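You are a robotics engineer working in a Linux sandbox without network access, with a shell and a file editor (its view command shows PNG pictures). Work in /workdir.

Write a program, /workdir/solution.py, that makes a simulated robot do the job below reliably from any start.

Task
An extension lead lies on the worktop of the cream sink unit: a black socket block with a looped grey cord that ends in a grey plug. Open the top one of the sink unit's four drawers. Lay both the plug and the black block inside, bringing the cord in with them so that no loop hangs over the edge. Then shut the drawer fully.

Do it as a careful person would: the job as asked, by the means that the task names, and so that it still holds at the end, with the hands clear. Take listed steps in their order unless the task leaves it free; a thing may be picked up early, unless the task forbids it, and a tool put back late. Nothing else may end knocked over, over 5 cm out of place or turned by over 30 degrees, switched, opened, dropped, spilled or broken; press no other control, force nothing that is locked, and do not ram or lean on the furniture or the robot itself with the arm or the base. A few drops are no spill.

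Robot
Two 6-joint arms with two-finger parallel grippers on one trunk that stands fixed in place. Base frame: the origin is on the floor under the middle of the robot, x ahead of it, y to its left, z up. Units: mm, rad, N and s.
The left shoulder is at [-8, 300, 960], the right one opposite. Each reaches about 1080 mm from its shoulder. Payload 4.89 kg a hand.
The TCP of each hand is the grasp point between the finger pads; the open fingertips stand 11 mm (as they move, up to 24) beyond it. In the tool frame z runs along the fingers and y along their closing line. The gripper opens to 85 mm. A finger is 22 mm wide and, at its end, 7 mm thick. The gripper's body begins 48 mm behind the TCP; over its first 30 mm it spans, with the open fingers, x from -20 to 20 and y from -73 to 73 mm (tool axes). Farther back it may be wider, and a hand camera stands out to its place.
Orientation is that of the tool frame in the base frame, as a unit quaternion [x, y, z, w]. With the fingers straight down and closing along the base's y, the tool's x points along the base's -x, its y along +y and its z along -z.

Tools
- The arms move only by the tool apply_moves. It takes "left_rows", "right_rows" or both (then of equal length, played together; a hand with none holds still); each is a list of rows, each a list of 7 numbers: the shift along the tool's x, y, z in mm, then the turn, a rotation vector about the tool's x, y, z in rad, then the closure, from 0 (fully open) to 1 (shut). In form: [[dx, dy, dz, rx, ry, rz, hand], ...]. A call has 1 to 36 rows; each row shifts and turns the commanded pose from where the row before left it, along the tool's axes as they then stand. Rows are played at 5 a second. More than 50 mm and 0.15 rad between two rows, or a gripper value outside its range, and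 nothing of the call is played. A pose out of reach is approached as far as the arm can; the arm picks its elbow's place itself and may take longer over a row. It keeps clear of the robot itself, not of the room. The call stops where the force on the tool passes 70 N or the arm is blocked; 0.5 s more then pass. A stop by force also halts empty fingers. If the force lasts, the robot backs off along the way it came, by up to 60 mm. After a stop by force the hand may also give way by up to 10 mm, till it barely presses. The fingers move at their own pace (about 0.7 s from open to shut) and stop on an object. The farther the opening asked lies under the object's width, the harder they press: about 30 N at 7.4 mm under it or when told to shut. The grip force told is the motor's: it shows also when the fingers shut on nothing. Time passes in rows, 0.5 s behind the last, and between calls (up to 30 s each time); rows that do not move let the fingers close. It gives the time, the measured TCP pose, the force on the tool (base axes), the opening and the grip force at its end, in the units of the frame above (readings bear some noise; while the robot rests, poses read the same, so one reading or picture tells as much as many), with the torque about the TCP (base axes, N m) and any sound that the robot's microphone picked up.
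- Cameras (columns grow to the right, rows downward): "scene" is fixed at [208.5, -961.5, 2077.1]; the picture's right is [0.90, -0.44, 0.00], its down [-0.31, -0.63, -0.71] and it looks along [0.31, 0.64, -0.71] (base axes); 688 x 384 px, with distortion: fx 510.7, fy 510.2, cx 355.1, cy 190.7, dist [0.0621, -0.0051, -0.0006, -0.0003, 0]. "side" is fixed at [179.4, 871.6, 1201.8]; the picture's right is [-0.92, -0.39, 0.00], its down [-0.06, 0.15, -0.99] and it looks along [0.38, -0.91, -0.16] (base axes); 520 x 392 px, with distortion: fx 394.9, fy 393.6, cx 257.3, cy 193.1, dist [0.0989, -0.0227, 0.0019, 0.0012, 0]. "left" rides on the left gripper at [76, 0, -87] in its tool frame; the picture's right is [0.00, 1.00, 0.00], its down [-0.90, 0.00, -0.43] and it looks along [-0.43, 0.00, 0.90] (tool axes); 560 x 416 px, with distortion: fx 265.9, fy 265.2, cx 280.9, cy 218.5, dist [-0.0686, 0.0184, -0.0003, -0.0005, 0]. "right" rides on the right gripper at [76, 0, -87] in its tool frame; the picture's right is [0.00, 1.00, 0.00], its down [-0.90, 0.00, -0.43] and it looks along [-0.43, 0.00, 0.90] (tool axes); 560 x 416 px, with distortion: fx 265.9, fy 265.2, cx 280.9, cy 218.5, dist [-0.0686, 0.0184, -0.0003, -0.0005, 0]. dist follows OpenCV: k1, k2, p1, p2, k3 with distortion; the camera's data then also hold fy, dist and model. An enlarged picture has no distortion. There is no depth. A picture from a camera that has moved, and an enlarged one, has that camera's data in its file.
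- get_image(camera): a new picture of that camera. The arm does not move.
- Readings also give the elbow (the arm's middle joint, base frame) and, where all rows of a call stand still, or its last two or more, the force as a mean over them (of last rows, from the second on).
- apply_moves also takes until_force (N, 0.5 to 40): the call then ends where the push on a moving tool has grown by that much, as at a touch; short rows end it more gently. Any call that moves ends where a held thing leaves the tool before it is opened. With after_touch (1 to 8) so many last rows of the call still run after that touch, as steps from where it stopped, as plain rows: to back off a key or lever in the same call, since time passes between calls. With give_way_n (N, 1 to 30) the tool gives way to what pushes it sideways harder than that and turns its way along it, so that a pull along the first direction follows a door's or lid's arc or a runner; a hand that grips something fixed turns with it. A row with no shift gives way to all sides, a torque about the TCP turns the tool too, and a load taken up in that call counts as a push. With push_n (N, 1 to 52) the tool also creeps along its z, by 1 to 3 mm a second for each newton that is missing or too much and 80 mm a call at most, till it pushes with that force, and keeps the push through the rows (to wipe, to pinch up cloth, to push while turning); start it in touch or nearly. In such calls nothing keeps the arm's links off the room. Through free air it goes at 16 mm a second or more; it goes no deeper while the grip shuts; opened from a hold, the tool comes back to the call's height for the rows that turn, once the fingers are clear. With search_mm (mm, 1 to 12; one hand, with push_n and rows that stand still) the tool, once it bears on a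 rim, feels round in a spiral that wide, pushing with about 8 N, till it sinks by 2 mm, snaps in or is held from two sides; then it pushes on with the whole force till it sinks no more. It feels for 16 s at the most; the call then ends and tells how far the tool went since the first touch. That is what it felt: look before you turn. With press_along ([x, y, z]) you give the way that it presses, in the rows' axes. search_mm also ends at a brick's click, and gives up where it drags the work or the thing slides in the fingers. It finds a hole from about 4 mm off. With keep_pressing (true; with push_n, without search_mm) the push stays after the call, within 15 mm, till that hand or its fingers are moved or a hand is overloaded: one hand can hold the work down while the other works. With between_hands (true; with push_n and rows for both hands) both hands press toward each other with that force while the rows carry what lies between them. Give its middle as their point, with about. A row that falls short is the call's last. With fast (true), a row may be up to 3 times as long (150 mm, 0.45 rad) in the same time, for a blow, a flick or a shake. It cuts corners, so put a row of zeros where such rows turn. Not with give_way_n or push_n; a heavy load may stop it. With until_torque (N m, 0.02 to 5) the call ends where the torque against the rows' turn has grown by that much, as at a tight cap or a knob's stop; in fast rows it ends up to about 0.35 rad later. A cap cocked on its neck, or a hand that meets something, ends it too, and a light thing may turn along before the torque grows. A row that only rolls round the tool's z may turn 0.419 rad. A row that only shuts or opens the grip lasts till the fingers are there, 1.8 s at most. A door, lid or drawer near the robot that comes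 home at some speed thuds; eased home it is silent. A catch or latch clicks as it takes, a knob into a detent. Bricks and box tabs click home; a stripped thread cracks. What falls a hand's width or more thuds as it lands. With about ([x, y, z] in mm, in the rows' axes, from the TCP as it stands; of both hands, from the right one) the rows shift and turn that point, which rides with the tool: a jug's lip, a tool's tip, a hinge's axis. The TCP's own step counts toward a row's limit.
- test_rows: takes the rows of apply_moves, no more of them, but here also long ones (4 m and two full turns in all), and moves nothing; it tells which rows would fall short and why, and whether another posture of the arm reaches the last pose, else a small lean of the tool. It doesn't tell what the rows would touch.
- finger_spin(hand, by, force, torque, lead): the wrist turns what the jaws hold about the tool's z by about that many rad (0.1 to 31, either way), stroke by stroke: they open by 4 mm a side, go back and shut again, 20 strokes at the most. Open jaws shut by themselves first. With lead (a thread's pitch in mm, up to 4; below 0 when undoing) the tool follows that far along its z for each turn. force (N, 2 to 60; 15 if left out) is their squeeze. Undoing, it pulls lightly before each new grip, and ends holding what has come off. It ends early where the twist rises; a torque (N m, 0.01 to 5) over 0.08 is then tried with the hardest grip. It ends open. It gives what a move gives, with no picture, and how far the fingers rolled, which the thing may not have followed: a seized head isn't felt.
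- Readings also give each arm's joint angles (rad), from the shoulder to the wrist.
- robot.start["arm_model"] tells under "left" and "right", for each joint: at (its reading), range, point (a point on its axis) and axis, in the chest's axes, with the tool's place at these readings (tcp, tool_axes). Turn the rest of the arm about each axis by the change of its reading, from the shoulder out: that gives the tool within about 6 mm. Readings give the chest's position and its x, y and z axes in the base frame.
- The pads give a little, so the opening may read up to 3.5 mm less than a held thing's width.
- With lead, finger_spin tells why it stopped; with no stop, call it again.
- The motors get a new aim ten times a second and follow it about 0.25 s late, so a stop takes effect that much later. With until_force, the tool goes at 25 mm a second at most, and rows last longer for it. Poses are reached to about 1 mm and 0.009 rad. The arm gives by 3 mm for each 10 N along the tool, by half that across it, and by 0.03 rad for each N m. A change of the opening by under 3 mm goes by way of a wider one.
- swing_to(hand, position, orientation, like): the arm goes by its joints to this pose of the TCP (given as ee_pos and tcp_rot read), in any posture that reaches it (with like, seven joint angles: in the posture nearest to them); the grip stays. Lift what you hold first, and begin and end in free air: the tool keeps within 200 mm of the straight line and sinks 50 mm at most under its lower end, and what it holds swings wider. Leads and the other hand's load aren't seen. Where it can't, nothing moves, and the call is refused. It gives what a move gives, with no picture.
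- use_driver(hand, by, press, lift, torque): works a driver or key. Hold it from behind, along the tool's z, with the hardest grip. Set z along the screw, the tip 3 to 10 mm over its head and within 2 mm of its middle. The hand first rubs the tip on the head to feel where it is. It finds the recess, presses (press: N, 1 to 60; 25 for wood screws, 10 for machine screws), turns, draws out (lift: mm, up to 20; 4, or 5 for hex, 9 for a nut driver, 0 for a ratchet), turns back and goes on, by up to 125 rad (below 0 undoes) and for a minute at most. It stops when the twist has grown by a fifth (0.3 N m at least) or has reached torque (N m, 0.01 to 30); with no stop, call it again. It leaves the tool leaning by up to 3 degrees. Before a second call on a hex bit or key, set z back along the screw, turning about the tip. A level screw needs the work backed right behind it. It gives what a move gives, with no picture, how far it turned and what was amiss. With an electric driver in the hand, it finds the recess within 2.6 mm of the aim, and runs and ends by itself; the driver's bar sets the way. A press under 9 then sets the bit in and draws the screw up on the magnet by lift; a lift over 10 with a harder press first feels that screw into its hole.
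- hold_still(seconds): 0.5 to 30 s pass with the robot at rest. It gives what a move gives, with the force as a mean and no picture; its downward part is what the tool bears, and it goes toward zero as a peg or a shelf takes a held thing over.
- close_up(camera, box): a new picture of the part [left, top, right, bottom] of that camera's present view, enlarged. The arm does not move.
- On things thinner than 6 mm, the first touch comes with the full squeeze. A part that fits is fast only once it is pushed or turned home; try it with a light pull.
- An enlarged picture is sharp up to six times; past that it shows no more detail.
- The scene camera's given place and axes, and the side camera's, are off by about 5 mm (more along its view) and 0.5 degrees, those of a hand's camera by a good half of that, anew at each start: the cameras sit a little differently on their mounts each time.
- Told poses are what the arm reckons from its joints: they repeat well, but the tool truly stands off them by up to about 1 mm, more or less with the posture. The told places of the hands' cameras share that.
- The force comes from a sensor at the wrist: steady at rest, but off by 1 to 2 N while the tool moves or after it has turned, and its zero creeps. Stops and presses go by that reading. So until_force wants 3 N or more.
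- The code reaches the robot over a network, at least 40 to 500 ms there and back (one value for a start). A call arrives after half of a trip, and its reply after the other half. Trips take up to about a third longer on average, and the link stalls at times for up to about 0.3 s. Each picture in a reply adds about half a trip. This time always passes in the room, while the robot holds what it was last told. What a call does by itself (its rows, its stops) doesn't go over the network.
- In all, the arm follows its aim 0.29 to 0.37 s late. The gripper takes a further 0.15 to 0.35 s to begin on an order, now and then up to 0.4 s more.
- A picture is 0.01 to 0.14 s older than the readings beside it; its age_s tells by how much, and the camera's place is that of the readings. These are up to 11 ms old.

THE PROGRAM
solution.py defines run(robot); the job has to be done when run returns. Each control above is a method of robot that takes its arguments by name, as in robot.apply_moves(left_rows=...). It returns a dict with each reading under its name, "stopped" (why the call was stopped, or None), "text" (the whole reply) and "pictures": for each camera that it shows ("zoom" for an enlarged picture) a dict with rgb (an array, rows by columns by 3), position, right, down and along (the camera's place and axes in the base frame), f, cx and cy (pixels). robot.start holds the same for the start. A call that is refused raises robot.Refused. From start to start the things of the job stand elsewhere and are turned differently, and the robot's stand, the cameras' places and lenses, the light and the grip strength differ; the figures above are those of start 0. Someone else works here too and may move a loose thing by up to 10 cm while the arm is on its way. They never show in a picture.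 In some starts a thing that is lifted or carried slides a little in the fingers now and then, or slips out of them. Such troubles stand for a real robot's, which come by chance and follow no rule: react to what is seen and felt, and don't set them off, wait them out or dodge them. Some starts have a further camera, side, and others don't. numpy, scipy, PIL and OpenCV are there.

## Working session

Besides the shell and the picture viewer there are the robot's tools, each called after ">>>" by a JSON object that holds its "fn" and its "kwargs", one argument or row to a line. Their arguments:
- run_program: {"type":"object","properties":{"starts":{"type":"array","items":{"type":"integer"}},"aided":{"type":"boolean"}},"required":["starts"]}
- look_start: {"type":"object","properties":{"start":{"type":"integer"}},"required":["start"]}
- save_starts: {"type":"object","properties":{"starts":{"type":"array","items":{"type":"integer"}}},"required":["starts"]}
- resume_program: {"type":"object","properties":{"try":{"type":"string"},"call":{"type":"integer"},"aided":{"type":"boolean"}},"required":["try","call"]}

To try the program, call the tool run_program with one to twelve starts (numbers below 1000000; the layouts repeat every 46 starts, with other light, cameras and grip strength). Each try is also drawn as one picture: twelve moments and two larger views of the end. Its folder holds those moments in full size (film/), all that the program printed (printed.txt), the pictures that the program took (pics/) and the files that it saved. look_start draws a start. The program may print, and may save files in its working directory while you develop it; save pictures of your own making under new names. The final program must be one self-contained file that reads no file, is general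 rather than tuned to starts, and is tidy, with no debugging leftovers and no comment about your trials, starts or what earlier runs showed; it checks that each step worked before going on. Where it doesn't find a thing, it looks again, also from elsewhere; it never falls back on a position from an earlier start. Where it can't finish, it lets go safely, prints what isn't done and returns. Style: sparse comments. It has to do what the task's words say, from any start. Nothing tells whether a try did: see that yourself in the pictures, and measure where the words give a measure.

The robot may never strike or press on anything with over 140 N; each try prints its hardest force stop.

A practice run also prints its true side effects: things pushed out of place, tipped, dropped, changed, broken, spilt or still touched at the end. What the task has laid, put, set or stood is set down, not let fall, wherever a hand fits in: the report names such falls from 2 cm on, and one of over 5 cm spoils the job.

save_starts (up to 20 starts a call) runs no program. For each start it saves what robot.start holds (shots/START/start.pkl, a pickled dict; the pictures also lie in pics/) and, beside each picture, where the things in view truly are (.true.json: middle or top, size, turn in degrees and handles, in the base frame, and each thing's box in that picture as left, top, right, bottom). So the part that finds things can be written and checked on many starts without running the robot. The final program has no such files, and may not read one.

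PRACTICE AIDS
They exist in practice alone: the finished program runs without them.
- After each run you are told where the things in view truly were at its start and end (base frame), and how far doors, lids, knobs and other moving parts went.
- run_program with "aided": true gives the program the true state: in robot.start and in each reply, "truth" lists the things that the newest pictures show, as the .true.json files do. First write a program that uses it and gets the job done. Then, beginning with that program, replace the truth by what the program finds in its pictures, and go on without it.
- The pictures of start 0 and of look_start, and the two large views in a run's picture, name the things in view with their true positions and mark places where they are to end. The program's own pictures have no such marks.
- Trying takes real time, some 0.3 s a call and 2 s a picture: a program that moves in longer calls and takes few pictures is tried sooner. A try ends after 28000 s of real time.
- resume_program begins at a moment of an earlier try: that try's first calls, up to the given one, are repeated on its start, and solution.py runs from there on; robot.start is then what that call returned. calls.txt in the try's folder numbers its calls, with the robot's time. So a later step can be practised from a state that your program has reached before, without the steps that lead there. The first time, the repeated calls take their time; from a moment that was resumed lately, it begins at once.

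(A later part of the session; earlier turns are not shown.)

```bash
cd /workdir/dev; wc -l *.py | tail -60; cat build.sh; cat a_head.py b_pic.py
```

```text
    94 a_head.py
   272 b_pic.py
    77 base.py
   120 c_block.py
    21 cv.py
   151 d_cord.py
    25 e1.py
    30 e2.py
    75 e_plug.py
   145 f2_plan.py
   288 f3_scene.py
   178 f_body.py
   359 g_job.py
    16 kin.py
  1654 last_build.py
    44 off.py
   103 old_c_block.py
   148 old_d_cord.py
    52 old_e_plug.py
   120 old_f2_plan.py
   334 old_g_job.py
    27 ortho.py
     2 sub.py
    23 t1.py
    13 t10.py
    11 t11.py
    33 t12.py
    13 t13.py
    27 t14.py
    13 t15.py
    10 t16.py
    17 t17.py
    21 t18.py
    11 t19.py
    17 t2.py
    23 t20.py
    14 t21.py
    18 t22.py
    15 t3.py
    20 t30.py
    19 t31.py
    14 t32.py
    13 t33.py
    26 t34.py
    32 t35.py
    13 t36.py
     9 t37.py
    10 t38.py
    11 t39.py
    26 t4.py
    24 t40.py
    21 t41.py
    20 t5.py
    11 t6.py
    38 t7.py
    16 t8.py
    12 t9.py
    24 tl.py
    73 z_dbg.py
  5046 total
#!/bin/sh
cd /workdir/dev; cat a_head.py b_pic.py c_block.py d_cord.py e_plug.py f_body.py f2_plan.py f3_scene.py g_job.py z_dbg.py > ../solution.py; python3 -m py_compile ../solution.py
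"""Puts the extension lead into the top drawer of the sink unit and shuts the drawer.

Lengths are in mm. The unit's frame has its origin on the floor under the top handle's
middle, with u into the unit, v to the left and z up.
"""
from collections import namedtuple
from itertools import product

import cv2
import numpy as np
from scipy import ndimage
from scipy.optimize import least_squares
from scipy.spatial import cKDTree
from scipy.spatial.transform import Rotation

HANDS = ("left", "right")
UP = np.array([0.0, 0.0, 1.0])

TOP_Z, TOP_FRONT, TOP_BACK, TOP_END = 910.0, -3.0, 617.0, -321.0
SINK_U, SINK_V = (89.0, 599.0), (457.5, 999.0)
HANDLE_Z, FLOOR_Z, RIM_Z, PANEL_Z, ROOF_Z = 805.0, 768.0, 838.0, 872.0, 872.0
PANEL_U, INNER_U, INNER_V, FULL_TRAVEL = (40.0, 58.0), (70.0, 554.0), 257.0, 475.0
FRONT_TOUCH = 10.7
PLATFORM_X, PLATFORM_Z = 168.0, 797.0


def unit(v):
    v = np.asarray(v, float)
    return v / max(np.linalg.norm(v), 1e-9)


def turn(axis, degrees):
    return Rotation.from_rotvec(unit(axis) * np.radians(degrees)).as_matrix()


def frame(z, y):
    z = unit(z)
    y = unit(y - z * np.dot(y, z))
    return np.column_stack([np.cross(y, z), y, z])


def heading(degrees):
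    return turn(UP, degrees)[:, 0]


def azimuth(way):
    return np.degrees(np.arctan2(way[1], way[0]))


def wrapped(degrees):
    return (degrees + 180) % 360 - 180


def within(points, *ranges):
    return np.all([(points[..., k] > low) & (points[..., k] < high) for k, (low, high) in enumerate(ranges)], 0)


class Pose:
    def __init__(self, place, axes):
        self.place, self.axes = np.array(place, float), axes

    def to_base(self, points):
        return self.place + np.asarray(points, float) @ self.axes.T

    def from_base(self, points):
        return (np.asarray(points, float) - self.place) @ self.axes

    def shifted(self, by):
        return Pose(self.place + by, self.axes)

    def backed(self, length):
        return self.shifted(-length * self.axes[:, 2])

    def turned(self, axis, degrees, about=None):
        about, rotation = self.place if about is None else about, turn(axis, degrees)
        return Pose(about + rotation @ (self.place - about), rotation @ self.axes)

    def turn_to(self, other):
        return Rotation.from_matrix(other.axes @ self.axes.T).as_rotvec()

    def toward(self, other, share):
        return Pose(self.place + share * (other.place - self.place),
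                    Rotation.from_rotvec(share * self.turn_to(other)).as_matrix() @ self.axes)


def sample(image, px):
    px = np.asarray(px, np.float32)
    flat = px.reshape(-1, 2)
    pad = -len(flat) % 1024
    flat = np.vstack([flat, np.zeros((pad, 2), np.float32)]).reshape(-1, 1024, 2)
    out = cv2.remap(image, flat, None, cv2.INTER_LINEAR, borderMode=cv2.BORDER_REPLICATE)
    out = out.reshape((-1,) + image.shape[2:])[:px.size // 2]
    return out.reshape(px.shape[:-1] + image.shape[2:])


# ---------------------------------------------------------------- pictures

CAMERA_AT = np.array([76.3, 0.0, -86.5])
CAMERA_AXES = np.array([[0.0, 1.0, 0.0], [-0.9029, 0.0, -0.4299], [-0.4299, 0.0, 0.9029]])
FINGER_OUTLINE = np.array([(-0.33, 0.13), (-0.30, 0.30), (-0.40, 0.57), (-0.37, 0.62), (0.0, 0.62),
                           (0.0, 1.2), (-1.5, 1.2), (-1.5, 0.52), (-0.98, 0.43), (-0.76, 0.42),
                           (-0.55, 0.17), (-0.46, 0.13)])


class Picture:
    """A hand camera's picture; slack is the camera's offset on its mount (turn, shift)."""

    def __init__(self, data, hand, slack=np.zeros(6)):
        self.hand = hand
        self.rgb = np.asarray(data["rgb"])
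        self.height, self.width = self.rgb.shape[:2]
        self.focal = np.array([data["f"], data.get("fy", data["f"])], float)
        self.middle = np.array([data["cx"], data["cy"]], float)
        self.dist = np.array(data.get("dist", np.zeros(5)), float)
        axes = np.array([data["right"], data["down"], data["along"]], float)
        self.told = np.array(data["position"], float), Rotation.from_matrix(axes).as_matrix()
        self.correct(slack)
        self.grey = cv2.GaussianBlur(self.rgb.astype(np.float32).mean(2), (0, 0), 0.7)
        self.grey /= max(np.percentile(self.grey[:self.height * 2 // 3], 90), 1.0)
        self.log = np.log(self.grey + 0.07)
        self.ground = self.tint = None
        self.free = np.ones(self.grey.shape, np.uint8)
        for side in (1, -1):
            outline = FINGER_OUTLINE * [side, 1]
            cv2.fillPoly(self.free, [np.round(self.pixel(outline)).astype(np.int32)], 0)

    def leave_out(self, middles, radii):
        for middle, radius in zip(middles, radii):
            depth = self.depth(middle)
            if depth > radius and np.linalg.norm(middle - self.place) < 2.2 * depth:
                size = 1.3 * radius * self.focal[0] * np.linalg.norm(middle - self.place) / depth ** 2
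                cv2.circle(self.free, tuple(int(k) for k in self.project(middle)), int(size), 0, -1)

    def balance(self, sink_unit):
        """Marks the light ground, worktop and drawer, and maps how much cooler than it each pixel is, shade aside.

        The grey plug and cord come to a tint of about 1.
        """
        px = np.mgrid[:self.height:2, :self.width:2][::-1].reshape(2, -1).T
        top, rim = (sink_unit.from_base(self.at_height(px, z)) for z in (TOP_Z, RIM_Z))
        ground = (within(top, (TOP_FRONT, TOP_BACK - 20), (TOP_END + 4, SINK_V[0] - 5))
                  | within(rim, (sink_unit.front, PANEL_U[0]), (-INNER_V - 6, INNER_V + 6)))
        ground = ground.reshape((self.height + 1) // 2, -1).astype(np.uint8)
        self.ground = cv2.resize(ground, (self.width, self.height)) * self.free
        colour = np.log(cv2.GaussianBlur(self.rgb.astype(np.float32), (0, 0), 0.8) + 1)
        tint = (colour[..., 1:].mean(2) - colour[..., 0] + 0.03 * self.log) / 0.05
        tint -= np.median(tint[self.ground > 0] if self.ground.any() else tint)
        self.tint = tint * np.clip((self.grey - 0.1) / 0.15, 0, 1)

    def correct(self, slack):
        place, axes = self.told
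        self.place = place + axes.T @ slack[3:]
        self.axes = Rotation.from_rotvec(slack[:3]).as_matrix() @ axes

    def pixel(self, xy):
        x, y = xy[..., 0], xy[..., 1]
        k1, k2, p1, p2 = self.dist[:4]
        r2 = np.minimum(x * x + y * y, 4.0)
        radial = 1 + k1 * r2 + k2 * r2 * r2
        bent = np.stack([x * radial + 2 * p1 * x * y + p2 * (r2 + 2 * x * x),
                         y * radial + 2 * p2 * x * y + p1 * (r2 + 2 * y * y)], -1)
        return bent * self.focal + self.middle

    def depth(self, points):
        return (points - self.place) @ self.axes[2]

    def project(self, points):
        local = (points - self.place) @ self.axes.T
        return self.pixel(local[..., :2] / np.maximum(local[..., 2:], 1.0))

    def rays(self, px):
        matrix = np.array([[self.focal[0], 0, self.middle[0]], [0, self.focal[1], self.middle[1]], [0, 0, 1]])
        xy = cv2.undistortPoints(np.array(px, float).reshape(-1, 1, 2), matrix, self.dist).reshape(-1, 2)
        return np.column_stack([xy, np.ones(len(xy))]) @ self.axes

    def at_height(self, px, z):
        rays = self.rays(px)
        return self.place + rays * ((z - self.place[2]) / np.minimum(rays[:, 2:], -1e-3))

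    def inside(self, px, margin=2):
        return ((px >= margin) & (px <= np.array([self.width, self.height]) - 1 - margin)).all(-1)

    def shows(self, px, margin=2):
        return self.inside(px, margin) & (sample(self.free, px) > 0)

    def edge_near(self, px, normals, reach):
        """Offset along each normal to the steepest rise in brightness, and that rise per pixel."""
        steps = np.arange(-reach - 1.0, reach + 1.01, 0.5)
        along = normals[:, ::-1] * [1, -1]
        line = px[:, None] + steps[:, None] * normals[:, None]
        profile = sum(sample(self.grey, line + k * along[:, None]) for k in (-1, 0, 1)) / 3
        slope = profile[:, 2:] - profile[:, :-2]
        best = np.argmax(slope[:, 1:-1], 1) + 1
        rows = np.arange(len(px))
        a, b, c = (slope[rows, best + k] for k in (-1, 0, 1))
        shift = np.clip(0.5 * (a - c) / np.minimum(a - 2 * b + c, -1e-6), -0.5, 0.5)
        return steps[best + 1] + 0.5 * shift, b / (profile[rows, best + 1] + 0.035)


# ---------------------------------------------------------------- the sink unit

def edge_points(lines):
    """Points along lines (from, to, count, side) with steps along them and to their bright side."""
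    points, ahead, bright = [], [], []
    for a, b, count, side in lines:
        a, b = np.array(a, float), np.array(b, float)
        points.append(np.linspace(a, b, count))
        ahead.append(np.tile(unit(b - a), (count, 1)))
        bright.append(np.tile(np.array(side, float), (count, 1)))
    return np.vstack(points), np.vstack(ahead), np.vstack(bright)


UNIT_LINES = [
    ((TOP_FRONT, TOP_END + 20, TOP_Z), (TOP_FRONT, 900, TOP_Z), 60, (1, 0, 0)),
    ((TOP_FRONT + 20, TOP_END, TOP_Z), (TOP_BACK - 20, TOP_END, TOP_Z), 40, (0, 1, 0)),
    ((SINK_U[0] + 30, SINK_V[0], TOP_Z), (SINK_U[1] - 30, SINK_V[0], TOP_Z), 30, (0, -1, 0)),
    ((SINK_U[0], SINK_V[0] + 30, TOP_Z), (SINK_U[0], SINK_V[1] - 60, TOP_Z), 30, (-1, 0, 0)),
    ((SINK_U[1], SINK_V[0] + 30, TOP_Z), (SINK_U[1], SINK_V[1] - 60, TOP_Z), 20, (1, 0, 0)),
    ((TOP_BACK, TOP_END + 20, TOP_Z), (TOP_BACK, SINK_V[0] - 30, TOP_Z), 30, (-1, 0, 0)),
]
FINGER_LINES = [line for s in (1, -1) for line in (
    ((-11, 42.5 * s, -20), (-11, 42.5 * s, 4), 10, (-1, -s, 0)),
    ((-6, 42.5 * s, 11), (5, 42.5 * s, 11), 6, (0, -s, 1)),
    ((9.8, 44.5 * s, 9.8), (9.8, 47.5 * s, 9.8), 4, (1, 0, 1)))]


class Unit(Pose):
    """The sink unit with its top drawer out by travel."""

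    def __init__(self, x, y, yaw, travel=0.0):
        super().__init__([x, y, 0.0], turn(UP, yaw))
        self.pose, self.travel = np.array([x, y, yaw], float), travel
        self.u, self.v = self.axes[:, 0], self.axes[:, 1]

    @property
    def front(self):
        return INNER_U[0] - self.travel

    def boxes(self):
        out, wall = self.travel, INNER_V + 12
        return np.array([
            [(TOP_FRONT, TOP_END, ROOF_Z), (TOP_BACK, SINK_V[0] + 35, TOP_Z)],
            [(TOP_FRONT, TOP_END, ROOF_Z), (SINK_U[0] + 35, 1600, TOP_Z)],
            [(SINK_U[1] - 85, TOP_END, ROOF_Z), (TOP_BACK, 1600, TOP_Z)],
            [(PANEL_U[0] - out, -298, 700), (PANEL_U[1] - out, 298, PANEL_Z)],
            [(PANEL_U[1] - out, -wall, 700), (INNER_U[0] - out, wall, RIM_Z)],
            [(PANEL_U[1] - out, -wall, 700), (PANEL_U[0], -INNER_V, RIM_Z)],
            [(PANEL_U[1] - out, INNER_V, 700), (PANEL_U[0], wall, RIM_Z)],
            [(PANEL_U[1] - out, -wall, 700), (INNER_U[1] - out, wall, FLOOR_Z)],
            [(PANEL_U[0], TOP_END + 20, 0), (TOP_BACK, -INNER_V, ROOF_Z)],
            [(PANEL_U[0], INNER_V, 0), (TOP_BACK, SINK_V[0] + 35, ROOF_Z)],
            [(PANEL_U[0], INNER_V, 0), (SINK_U[0] + 35, 1600, ROOF_Z)],
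            [(TOP_BACK - 20, TOP_END, 0), (TOP_BACK + 100, 1600, TOP_Z + 30)],
            [(TOP_BACK, -1500, 0), (TOP_BACK + 100, 1600, 2500)]], float)

    def edges(self):
        """Straight edges that look like thin lines in a picture: both ends and a radius."""
        out, wall = self.travel, INNER_V + 6
        across = [(TOP_FRONT, TOP_Z - 5, 6, TOP_END, 900), (TOP_FRONT, ROOF_Z + 8, 8, TOP_END, 900),
                  (-out, HANDLE_Z, 8, -105, 105), (49 - out, PANEL_Z - 3, 10, -300, 300), (64 - out, RIM_Z, 9, -wall, wall)]
        along = [(SINK_V[0] + 12, TOP_Z, 20, SINK_U[0], SINK_U[1]), (TOP_END, TOP_Z, 5, TOP_FRONT, TOP_BACK)]
        along += [(side * wall, RIM_Z, 7, self.front - 12, PANEL_U[1]) for side in (1, -1)]
        return ([((u, v0, z), (u, v1, z), radius) for u, z, radius, v0, v1 in across]
                + [((u0, v, z), (u1, v, z), radius) for v, z, radius, u0, u1 in along])

    def gap_to(self, points):
        """Distance of points from the furniture and the robot's platform; below zero inside them."""
        boxes = self.boxes()
        local = self.from_base(points)[..., None, :]
        out = np.maximum(boxes[:, 0] - local, local - boxes[:, 1])
        gaps = np.linalg.norm(np.maximum(out, 0), axis=-1) + np.minimum(out.max(-1), 0)
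        return np.minimum(gaps.min(-1), np.maximum(points[..., 0] - PLATFORM_X, points[..., 2] - PLATFORM_Z))

    def hides(self, picture, points):
        eye = self.from_base(picture.place).astype(np.float32)
        steps = 1 / (self.from_base(points).astype(np.float32) - eye + 1e-4)
        hidden = np.zeros(points.shape[:-1], bool)
        for low, high in self.boxes()[:7].astype(np.float32):
            one, other = (low - eye) * steps, (high - eye) * steps
            enter, leave = np.minimum(one, other).max(-1), np.maximum(one, other).min(-1)
            hidden |= (enter < leave) & (enter < 0.98) & (leave > 0)
        return hidden

    def grid(self, u_range, v_range, z, cell):
        u, v = np.meshgrid(np.arange(*u_range, cell), np.arange(*v_range, cell), indexing="ij")
        return self.to_base(np.stack([u, v, np.full_like(u, z)], -1))


def search_unit(pictures):
    """The unit's pose at which the worktop's and the sink's edges fit the pictures best."""
    cell, size = 5.0, 480
    middle = np.array([800.0, 0.0])
    offsets = (np.arange(size) - size / 2) * cell
    x, y = np.meshgrid(offsets + middle[0], offsets + middle[1])
    plane = np.stack([x, y, np.full_like(x, TOP_Z)], -1)
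    slopes, seen = np.zeros((size, size, 2), np.float32), np.zeros((size, size), np.float32)
    for picture in pictures:
        px = picture.project(plane)
        valid = cv2.erode(picture.shows(px).astype(np.uint8), np.ones((7, 7)))
        view = cv2.GaussianBlur(sample(picture.log, px), (0, 0), 1.2)
        slope = np.stack(np.gradient(view)[::-1], -1)
        slopes += slope / (np.linalg.norm(slope, axis=2, keepdims=True) + 0.04) * valid[..., None]
        seen += valid
    slopes /= np.maximum(seen, 1)[..., None]
    points, _, bright = edge_points([(a, b, int(np.linalg.norm(np.subtract(a, b)) / cell), side)
                                     for a, b, _, side in UNIT_LINES])
    best = (-np.inf, None)
    for yaw in np.arange(-80, 80.1, 1.25):
        axes = turn(UP, yaw)[:2, :2]
        cells = np.round(points[:, :2] @ axes.T / cell).astype(int) + size // 2
        normals = bright[:, :2] @ axes.T
        score = 0
        for k in (0, 1):
            kernel = np.zeros((size + 1, size + 1), np.float32)
            np.add.at(kernel, (cells[:, 1], cells[:, 0]), normals[:, k])
            score = score + cv2.filter2D(slopes[..., k], -1, kernel, borderType=cv2.BORDER_CONSTANT)
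        cell_at = np.unravel_index(np.argmax(score), score.shape)
        if score[cell_at] > best[0]:
            best = (score[cell_at], Unit(x[cell_at], y[cell_at], yaw))
    return best[1]


def fit_unit(pictures, guess, slack):
    """Refines the unit's pose and both cameras' slack on the unit's and the open fingers' edges."""
    unit_edges, finger_edges = edge_points(UNIT_LINES), edge_points(FINGER_LINES)
    spread = np.tile([0.005] * 3 + [3.0] * 3, 2)

    def projected(values, picture, on_fingers, points):
        own = values[3:9] if picture.hand == "left" else values[9:]
        picture.correct(own)
        if on_fingers:
            place, axes = picture.told
            return picture.project(place + (points - CAMERA_AT) @ CAMERA_AXES.T @ axes)
        return picture.project(Unit(*values[:3]).to_base(points))

    def misfit(values, matches):
        gaps = [((projected(values, picture, on_fingers, points) - found) * normals).sum(1) * weight
                for picture, on_fingers, points, found, normals, weight in matches]
        gaps = np.concatenate(gaps)
        return np.concatenate([gaps / (1 + gaps ** 2) ** 0.375, 2 * values[3:] / spread])

    values = np.concatenate([guess.pose, slack["left"], slack["right"]])
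    for reach in (10, 6, 3, 2):
        matches, expected = [], 0
        for picture in pictures:
            for on_fingers, (points, ahead, bright) in ((False, unit_edges), (True, finger_edges)):
                px, on, off = (projected(values, picture, on_fingers, p)
                               for p in (points, points + ahead, points + bright))
                normals = (on - px)[:, ::-1] * [1, -1]
                normals *= np.sign((normals * (off - px)).sum(1, keepdims=True))
                normals /= np.linalg.norm(normals, axis=1, keepdims=True) + 1e-9
                offset, rise = picture.edge_near(px, normals, reach * (1.5 if on_fingers else 1))
                shown = picture.inside(px, 8) if on_fingers else picture.shows(px, 8)
                good = shown & (rise > 0.025)
                expected += shown.sum()
                if good.any():
                    weight = np.minimum(rise[good] / 0.08, 1)
                    matches.append((picture, on_fingers, points[good],
                                    (px + offset[:, None] * normals)[good], normals[good], weight))
        if not matches:
            return guess, slack, 0.0
        fit = least_squares(misfit, values, x_scale=np.r_[3, 3, 0.3, spread], args=(matches,), max_nfev=15)
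        values = fit.x
    share = (np.abs(misfit(values, matches)[:-12]) < 0.7).sum() / max(expected, 1)
    return Unit(*values[:3], guess.travel), {"left": values[3:9], "right": values[9:]}, share
```

```bash
cd /workdir/dev; cat f_body.py f2_plan.py
```

```text
# ---------------------------------------------------------------- the arms

DOWN = frame(-UP, np.array([0.0, 1.0, 0.0]))
MIRROR = {"left": np.array([1.0, -1.0, 1.0]), "right": np.ones(3)}
SHOULDER, UPPER_ARM, FOREARM = np.array([60.0, -420.0, 960.0]), 425.0, 392.0
HOME, ASIDE = np.array([400.0, -280.0, 1250.0]), np.array([400.0, -500.0, 1300.0])
OTHER = dict(zip(HANDS, HANDS[::-1]))


def posture(hand, pose, stretch=800.0):
    """The wrist's roll and the arm's corners from the wrist to the shoulder, or None for a pose out of reach."""
    mirror = MIRROR[hand]
    x, z = pose.axes[:, 0] * mirror, pose.axes[:, 2] * mirror
    wrist = pose.place * mirror - 242 * z - SHOULDER
    radius = np.hypot(wrist[0], wrist[1])
    if radius < 210:
        return None
    out = heading(azimuth(wrist) - np.degrees(np.arcsin(134 / radius)))
    side = np.array([-out[1], out[0], 0.0])
    if abs(z @ side) > 0.96:
        return None
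    link = unit(np.cross(z, side))
    bend = wrist - 100 * link
    roll = np.degrees(np.arctan2(np.cross(x, link) @ z, -link @ x))
    span = np.hypot(bend @ out, bend[2])
    if not 230 < span < stretch or abs(roll) > 170:
        return None
    rise = np.arctan2(bend[2], bend @ out) + np.arccos(min((UPPER_ARM ** 2 - FOREARM ** 2 + span ** 2) / (2 * UPPER_ARM * span), 1))
    elbow = UPPER_ARM * (np.cos(rise) * out + np.sin(rise) * UP)
    corners = [wrist, bend, bend - 134 * side, elbow, elbow + 138 * side, 138 * side]
    return roll, (np.array(corners) + SHOULDER) * mirror


def in_reach(hand, pose):
    """The pose, drawn toward the hand's home as far as the arm needs."""
    for share in np.linspace(0, 1, 51):
        nearer = pose.shifted(share * (HOME * MIRROR[hand] - pose.place))
        if posture(hand, nearer):
            break
    return nearer


def tip_of(gap):
    return 24 - 13 * (gap / 85) ** 2


def hand_spheres(gap):
    """Middles in the tool frame and radii of spheres that cover a hand; the first ten are the fingers."""
    half, tip = gap / 2, tip_of(gap)
    rows = [row for s in (1, -1) for row in (
        (-6.5, s * (half + 3.5), tip - 5, 5), (6.5, s * (half + 3.5), tip - 5, 5), (0, s * (half + 3.5), tip - 16, 9),
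        (0, s * (half + 7), tip - 32, 12), (0, s * (half + 14), tip - 48, 15))]
    rows += [(0, s * (34 + half / 2), -63, 19) for s in (1, -1)]
    rows += [(0, 0, -78, 28), (0, 0, -115, 42), (0, 0, -160, 44), (0, 0, -205, 44),
             (82, 0, -99, 20), (55, 0, -120, 18), (-50, 0, -110, 22)]
    rows = np.array(rows, float)
    return rows[:, :3], rows[:, 3]


def arm_spheres(hand, pose, gap, along=(0, 1, 1.5, 2), thickness=(62, 70, 80, 80)):
    """Spheres that cover a hand, and its arm at these places counted in corners from the wrist."""
    arm = posture(hand, pose)
    if not arm:
        return None
    middles, radii = hand_spheres(gap)
    links = np.column_stack([np.interp(along, range(6), own) for own in arm[1].T])
    return np.vstack([pose.to_base(middles), links]), np.r_[radii, thickness]


def hands_apart(poses):
    """The gap between the two arms at these poses; below zero if one is out of reach."""
    if len(poses) < 2:
        return min(parking(hand, [pose])[0] for hand, pose in poses.items())
    along = np.r_[0:2:0.5, 2:5.01:0.125]
    one, other = (arm_spheres(hand, poses[hand], 70, along, np.interp(along, (2, 5), (55, 70))) for hand in HANDS)
    if not one or not other:
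        return -1.0
    return (np.linalg.norm(one[0][:, None] - other[0], axis=2) - one[1][:, None] - other[1]).min()


def parking(hand, poses):
    """The gap to the other arm while this hand goes through these poses, and where the other hand waits for it."""
    places = [Pose(place * MIRROR[OTHER[hand]], DOWN) for place in (HOME, ASIDE)]
    return max(((min(hands_apart({hand: pose, OTHER[hand]: place}) for pose in poses), place) for place in places),
               key=lambda option: min(option[0], 100))


def closure_for(gap):
    return float(np.clip(1 - gap / 85, 0, 1))


class Body:
    def __init__(self, robot):
        self.robot, self.now = robot, dict(robot.start)
        self.closure = {hand: closure_for(self.gap(hand)) for hand in HANDS}
        self.slack = {hand: np.zeros(6) for hand in HANDS}

    def pose(self, hand):
        return Pose(self.now[hand + "_ee_pos"], Rotation.from_quat(self.now[hand + "_tcp_rot"]).as_matrix())

    def gap(self, hand):
        return float(self.now[hand + "_finger_gap"])

    def play(self, rows, **options):
        for first in range(0, max(map(len, rows.values())), 36):
            reply = self.robot.apply_moves(**{hand + "_rows": own[first:first + 36] for hand, own in rows.items()},
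                                           **options)
            self.now.update(reply)
            if reply["stopped"]:
                return False
        return True

    def follow(self, ways, step=40.0, **options):
        """Takes hands along equally many poses, in step with each other; tells whether they got to the end."""
        rows, last = {hand: [] for hand in ways}, {hand: self.pose(hand) for hand in ways}
        for poses in zip(*ways.values()):
            goals = dict(zip(ways, poses))
            count = int(max(max(np.linalg.norm(goal.place - last[hand].place) / step,
                                np.linalg.norm(last[hand].turn_to(goal)) / min(0.13, step / 200))
                            for hand, goal in goals.items())) + 1
            for hand, goal in goals.items():
                start = last[hand]
                for k in range(1, count + 1):
                    pose, before = start.toward(goal, k / count), last[hand]
                    rows[hand].append([*map(float, before.from_base(pose.place)),
                                       *map(float, before.turn_to(pose) @ before.axes), self.closure[hand]])
                    last[hand] = pose
        return self.play(rows, **options) and all(np.linalg.norm(self.pose(hand).place - last[hand].place) < 12 for hand in ways)

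    def go(self, hand, *poses, **options):
        return self.follow({hand: poses}, **options)

    def halfway(self, hand, goal):
        """The pose half way to a goal, turned the way round that the wrist allows."""
        start = self.pose(hand)
        middle = start.toward(goal, 0.5)
        ends = posture(hand, start, 900), posture(hand, goal, 900)
        if all(ends):
            roll = (ends[0][0] + ends[1][0]) / 2
            options = [(posture(hand, pose, 900), pose) for pose in (middle, middle.turned(middle.axes[:, 2], 180))]
            return min(options, key=lambda option: abs(option[0][0] - roll) if option[0] else 150)[1]
        return middle

    def travel(self, goals, **options):
        return self.follow({hand: [self.halfway(hand, goal), goal] for hand, goal in goals.items()}, **options)

    def go_home(self):
        self.closure = {hand: 0.0 for hand in HANDS}
        self.travel({hand: Pose(HOME * MIRROR[hand], DOWN) for hand in HANDS})

    def make_room(self, hand, poses):
        """Parks the other hand out of the way of this one's poses."""
        self.closure[OTHER[hand]] = 0.0
        self.travel({OTHER[hand]: parking(hand, poses)[1]})

    def grip(self, gaps):
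        self.closure.update({hand: closure_for(gap) for hand, gap in gaps.items()})
        self.play({hand: [[0.0] * 6 + [self.closure[hand]]] * 2 for hand in gaps})

    def picture(self, hand):
        picture = Picture(self.robot.get_image(camera=hand)["pictures"][hand], hand, self.slack[hand])
        middles, radii = hand_spheres(self.gap(OTHER[hand]))
        picture.leave_out(self.pose(OTHER[hand]).to_base(middles), radii)
        return picture


def view_pose(hand, eye, target, ahead):
    """A pose in reach, with the camera near eye, that has target in the clear part of the picture."""
    home = HOME * MIRROR[hand] + 80 * UP
    for share in np.linspace(0, 1, 26):
        place = eye + share * (home - eye)
        axes = frame(target - place, np.cross(UP, ahead)) @ turn((0, 1, 0), 12)
        pose = Pose(place - axes @ CAMERA_AT, axes)
        if posture(hand, pose, 785):
            break
    return pose


# ---------------------------------------------------------------- grasps and places

PLUG_WIDTH, CORD_WIDTH = 40, 8


class Grasp:
    """The fingers come in open by gap, feel on by deeper, and should close to width."""

    def __init__(self, cost, pose, gap, width, deeper=0.0):
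        self.cost, self.pose, self.gap, self.width, self.deeper = cost, pose, gap, width, deeper
        self.let_go = min(width + 18, 85)


def tool_axes(line, slant, lean):
    """Both ways to point the fingers down, closing along a level line that is slanted, leaning about that line."""
    line = unit(line * [1, 1, 0])
    tilt = turn(np.cross(line, UP), slant) @ turn(line, lean)
    return [tilt @ frame(-UP, flip * line) for flip in (1, -1)]


LEANS = (0, 12, -12, 24, -24, 36, -36, 48, -48)


def block_grasps(block):
    """Grasps across the block's width and, where it lies on its side, across its sockets."""
    _, y, z = block.axes.T
    spots = []
    if abs(z[2]) > 0.75:
        spots += [(abs(along) / 20 + rise / 10, (along, 0, -10 + np.sign(z[2]) * (2 + rise)), y, 85, 72)
                  for along in (0, -12, 12, -24, 24, -36) for rise in (0, 5, 10)]
    if abs(y[2]) > 0.55:
        spots += [(abs(along) / 20 + rise / 15, (along, np.sign(y[2]) * rise, 0), z, 66, 46)
                  for along in (8, -38) for rise in (8, 14, 20)]
    for cost, local, line, gap, width in spots:
        slant = np.degrees(np.arcsin(line[2]))
        for skew in (0, 8, -8, 16, -16):
            for lean in LEANS:
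                for axes in tool_axes(line, slant + skew, lean):
                    yield Grasp(cost + abs(lean) / 15 + (skew / 11) ** 2 + abs(slant + skew) / 25,
                                Pose(block.to_base(local), axes), gap, width)


def plug_grasps(plug):
    for spin in (0, 15, -15, 30, -30, 45, -45):
        for slant in (0, 10, -10, 20, -20):
            for lean in LEANS:
                for axes in tool_axes(turn(UP, spin) @ plug.axes[:, 1], slant, lean):
                    for rise in (0, 5):
                        yield Grasp((spin / 25) ** 2 + abs(lean) / 30 + (slant / 14) ** 2 + rise / 6,
                                    Pose(plug.place + UP * (rise - 1), axes), 70, PLUG_WIDTH)


def cord_grasps(chain, index, cost):
    way = unit(chain[min(index + 1, len(chain) - 1)] - chain[max(index - 1, 0)])
    if abs(way[2]) > 0.9:
        return
    for slant in (0, 15, -15, 30, -30):
        for lean in LEANS:
            for axes in tool_axes(np.cross(UP, way), slant, lean):
                for depth in (10, 17, 24, 27):
                    yield Grasp(cost + abs(lean) / 40 + abs(slant) / 30 + 2 * (way @ axes[:, 2]) ** 2 + depth / 20,
                                Pose(chain[index], axes).backed(depth), 32, CORD_WIDTH, max(depth - 16, 0))


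def cord_in_way(grasp, cord):
    local = grasp.pose.from_base(cord)
    x, y, z = np.abs(local[:, 0]), np.abs(local[:, 1]), local[:, 2]
    fingers = (x < 17) & (y < grasp.gap / 2 + 13) & (y > max(grasp.width / 2 - 10, 10)) & (z < tip_of(grasp.width) + 3)
    return fingers.sum() + 0.2 * ((x < 25) & (y < 75) & (z < -45)).sum()


def gathered(block, plug, cord, span):
    """Where the cord will roughly lie, seen from the block with x to the plug, once the ends are span apart.

    Also gives how far the block and the plug should turn so that the cord bows out.
    """
    apart = np.linalg.norm((plug - block)[:2])
    local = (cord - block * [1, 1, 0]) @ turn(UP, azimuth(plug - block))
    if span >= apart:
        return local, 0.0, 0.0
    between = local[(np.abs(local[:, 0] / apart - 0.55) < 0.3) & (np.hypot(*local[:, :2].T) > 160), 1]
    bow = between[np.argmax(np.abs(between))] if len(between) else 0.0
    side = -1 if bow < -70 else 1
    bow *= side
    new_bow = np.sqrt(bow ** 2 + 3 * (apart ** 2 - span ** 2) / 16)
    swing = side * np.degrees(np.arctan(4 * new_bow / span) - np.arctan(4 * bow / apart))
    share = np.clip(local[:, 0] / apart, 0, 1)
    bent = local + np.outer(share, (span - apart, 0, 0)) + np.outer(np.sin(np.pi * share), (0, side * (new_bow - bow), 0))
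    near = np.clip((190 - np.linalg.norm(local[:, :2], axis=1)) / 80, 0, 1)[:, None]
    return near * local @ turn(UP, -0.5 * swing) + (1 - near) * bent, 0.5 * swing, -swing


def drawer_places(sink_unit):
    u, v = np.meshgrid(np.arange(sink_unit.front + 35, -30, 15), np.arange(-225, 226, 15))
    return np.column_stack([u.ravel(), v.ravel(), np.zeros(u.size)])


def overhang(sink_unit, places, points, margin, back):
    """For each place, by how much points around it come nearer to the drawer's walls than margin, or pass back."""
    u, v = places[:, :1] + points[:, 0], places[:, 1:2] + points[:, 1]
    return np.maximum(np.maximum(sink_unit.front + margin - u, u - back), np.abs(v) - INNER_V + margin).clip(0)


def place_cost(sink_unit, places, name, points):
    (wanted, least), (wanted_back, most_back) = {"block": ((45, 12), (-70, -30)), "plug": ((85, 50), (-110, -70))}[name]
    return (overhang(sink_unit, places, points, wanted, wanted_back).max(1) / 25
            + 100 * (overhang(sink_unit, places, points, least, most_back).max(1) > 0))


def layouts_for_both(sink_unit, block, plug, cord):
    """Ways to lay the lead in the drawer: cost, places and turns of both ends, and where the cord goes."""
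    apart, now = np.linalg.norm((plug - block.place)[:2]), azimuth(plug - block.place)
    across = 90 * np.sign((plug - block.place) @ sink_unit.v)
    places = drawer_places(sink_unit)
    for span in sorted({min(apart, limit) for limit in (300, 340, 380)}):
        local, block_turn, plug_turn = gathered(block.place, plug, cord, span)
        body = (block.to_base(BLOCK_SHAPE[:48:4]) - block.place) @ turn(UP, now - block_turn)
        for way in across + np.arange(-60, 61, 10):
            rotation, whole = turn(UP, way), wrapped(way + sink_unit.pose[2] - now)
            back = INNER_U[1] - sink_unit.travel - 10
            cost = ((overhang(sink_unit, places, local @ rotation.T, 25, back) ** 2).sum(1) / 15000
                    + overhang(sink_unit, places, local @ rotation.T, -300, -30).max(1) / 150
                    + place_cost(sink_unit, places, "block", body @ rotation.T)
                    + place_cost(sink_unit, places, "plug", span * rotation.T[:1])
                    + (apart - span) / 150 + (whole / 80) ** 2 + (plug_turn / 80) ** 2 + ((way - across) / 60) ** 2)
            for k in np.argsort(cost)[:40:8]:
                at = Pose(sink_unit.to_base(places[k]), sink_unit.axes @ rotation)
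                yield cost[k], {"block": (at.place, whole + block_turn),
                                "plug": (at.to_base((span, 0, 0)), whole + plug_turn)}, at.to_base(local)


def layouts_for_one(sink_unit, name, thing, taken):
    """Ways to lay one end in the drawer, clear of the taken points."""
    places = drawer_places(sink_unit)
    spots = sink_unit.to_base(places)
    body = thing.to_base(BLOCK_SHAPE[:48:2]) - thing.place if name == "block" else np.zeros((1, 3))
    for spin in range(-90, 91, 30):
        own = body @ turn(UP, spin).T
        gaps = cKDTree(taken[:, :2]).query((spots[:, None] + own)[..., :2])[0].min(1)
        cost = (place_cost(sink_unit, places, name, own @ sink_unit.axes) + np.maximum(75 - gaps, 0) / 10
                + np.linalg.norm((spots - thing.place)[:, :2], axis=1) / 150 + (spin / 80) ** 2)
        for k in np.argsort(cost)[:64:8]:
            yield cost[k], {name: (spots[k], spin)}, spots[k:k + 1]
```

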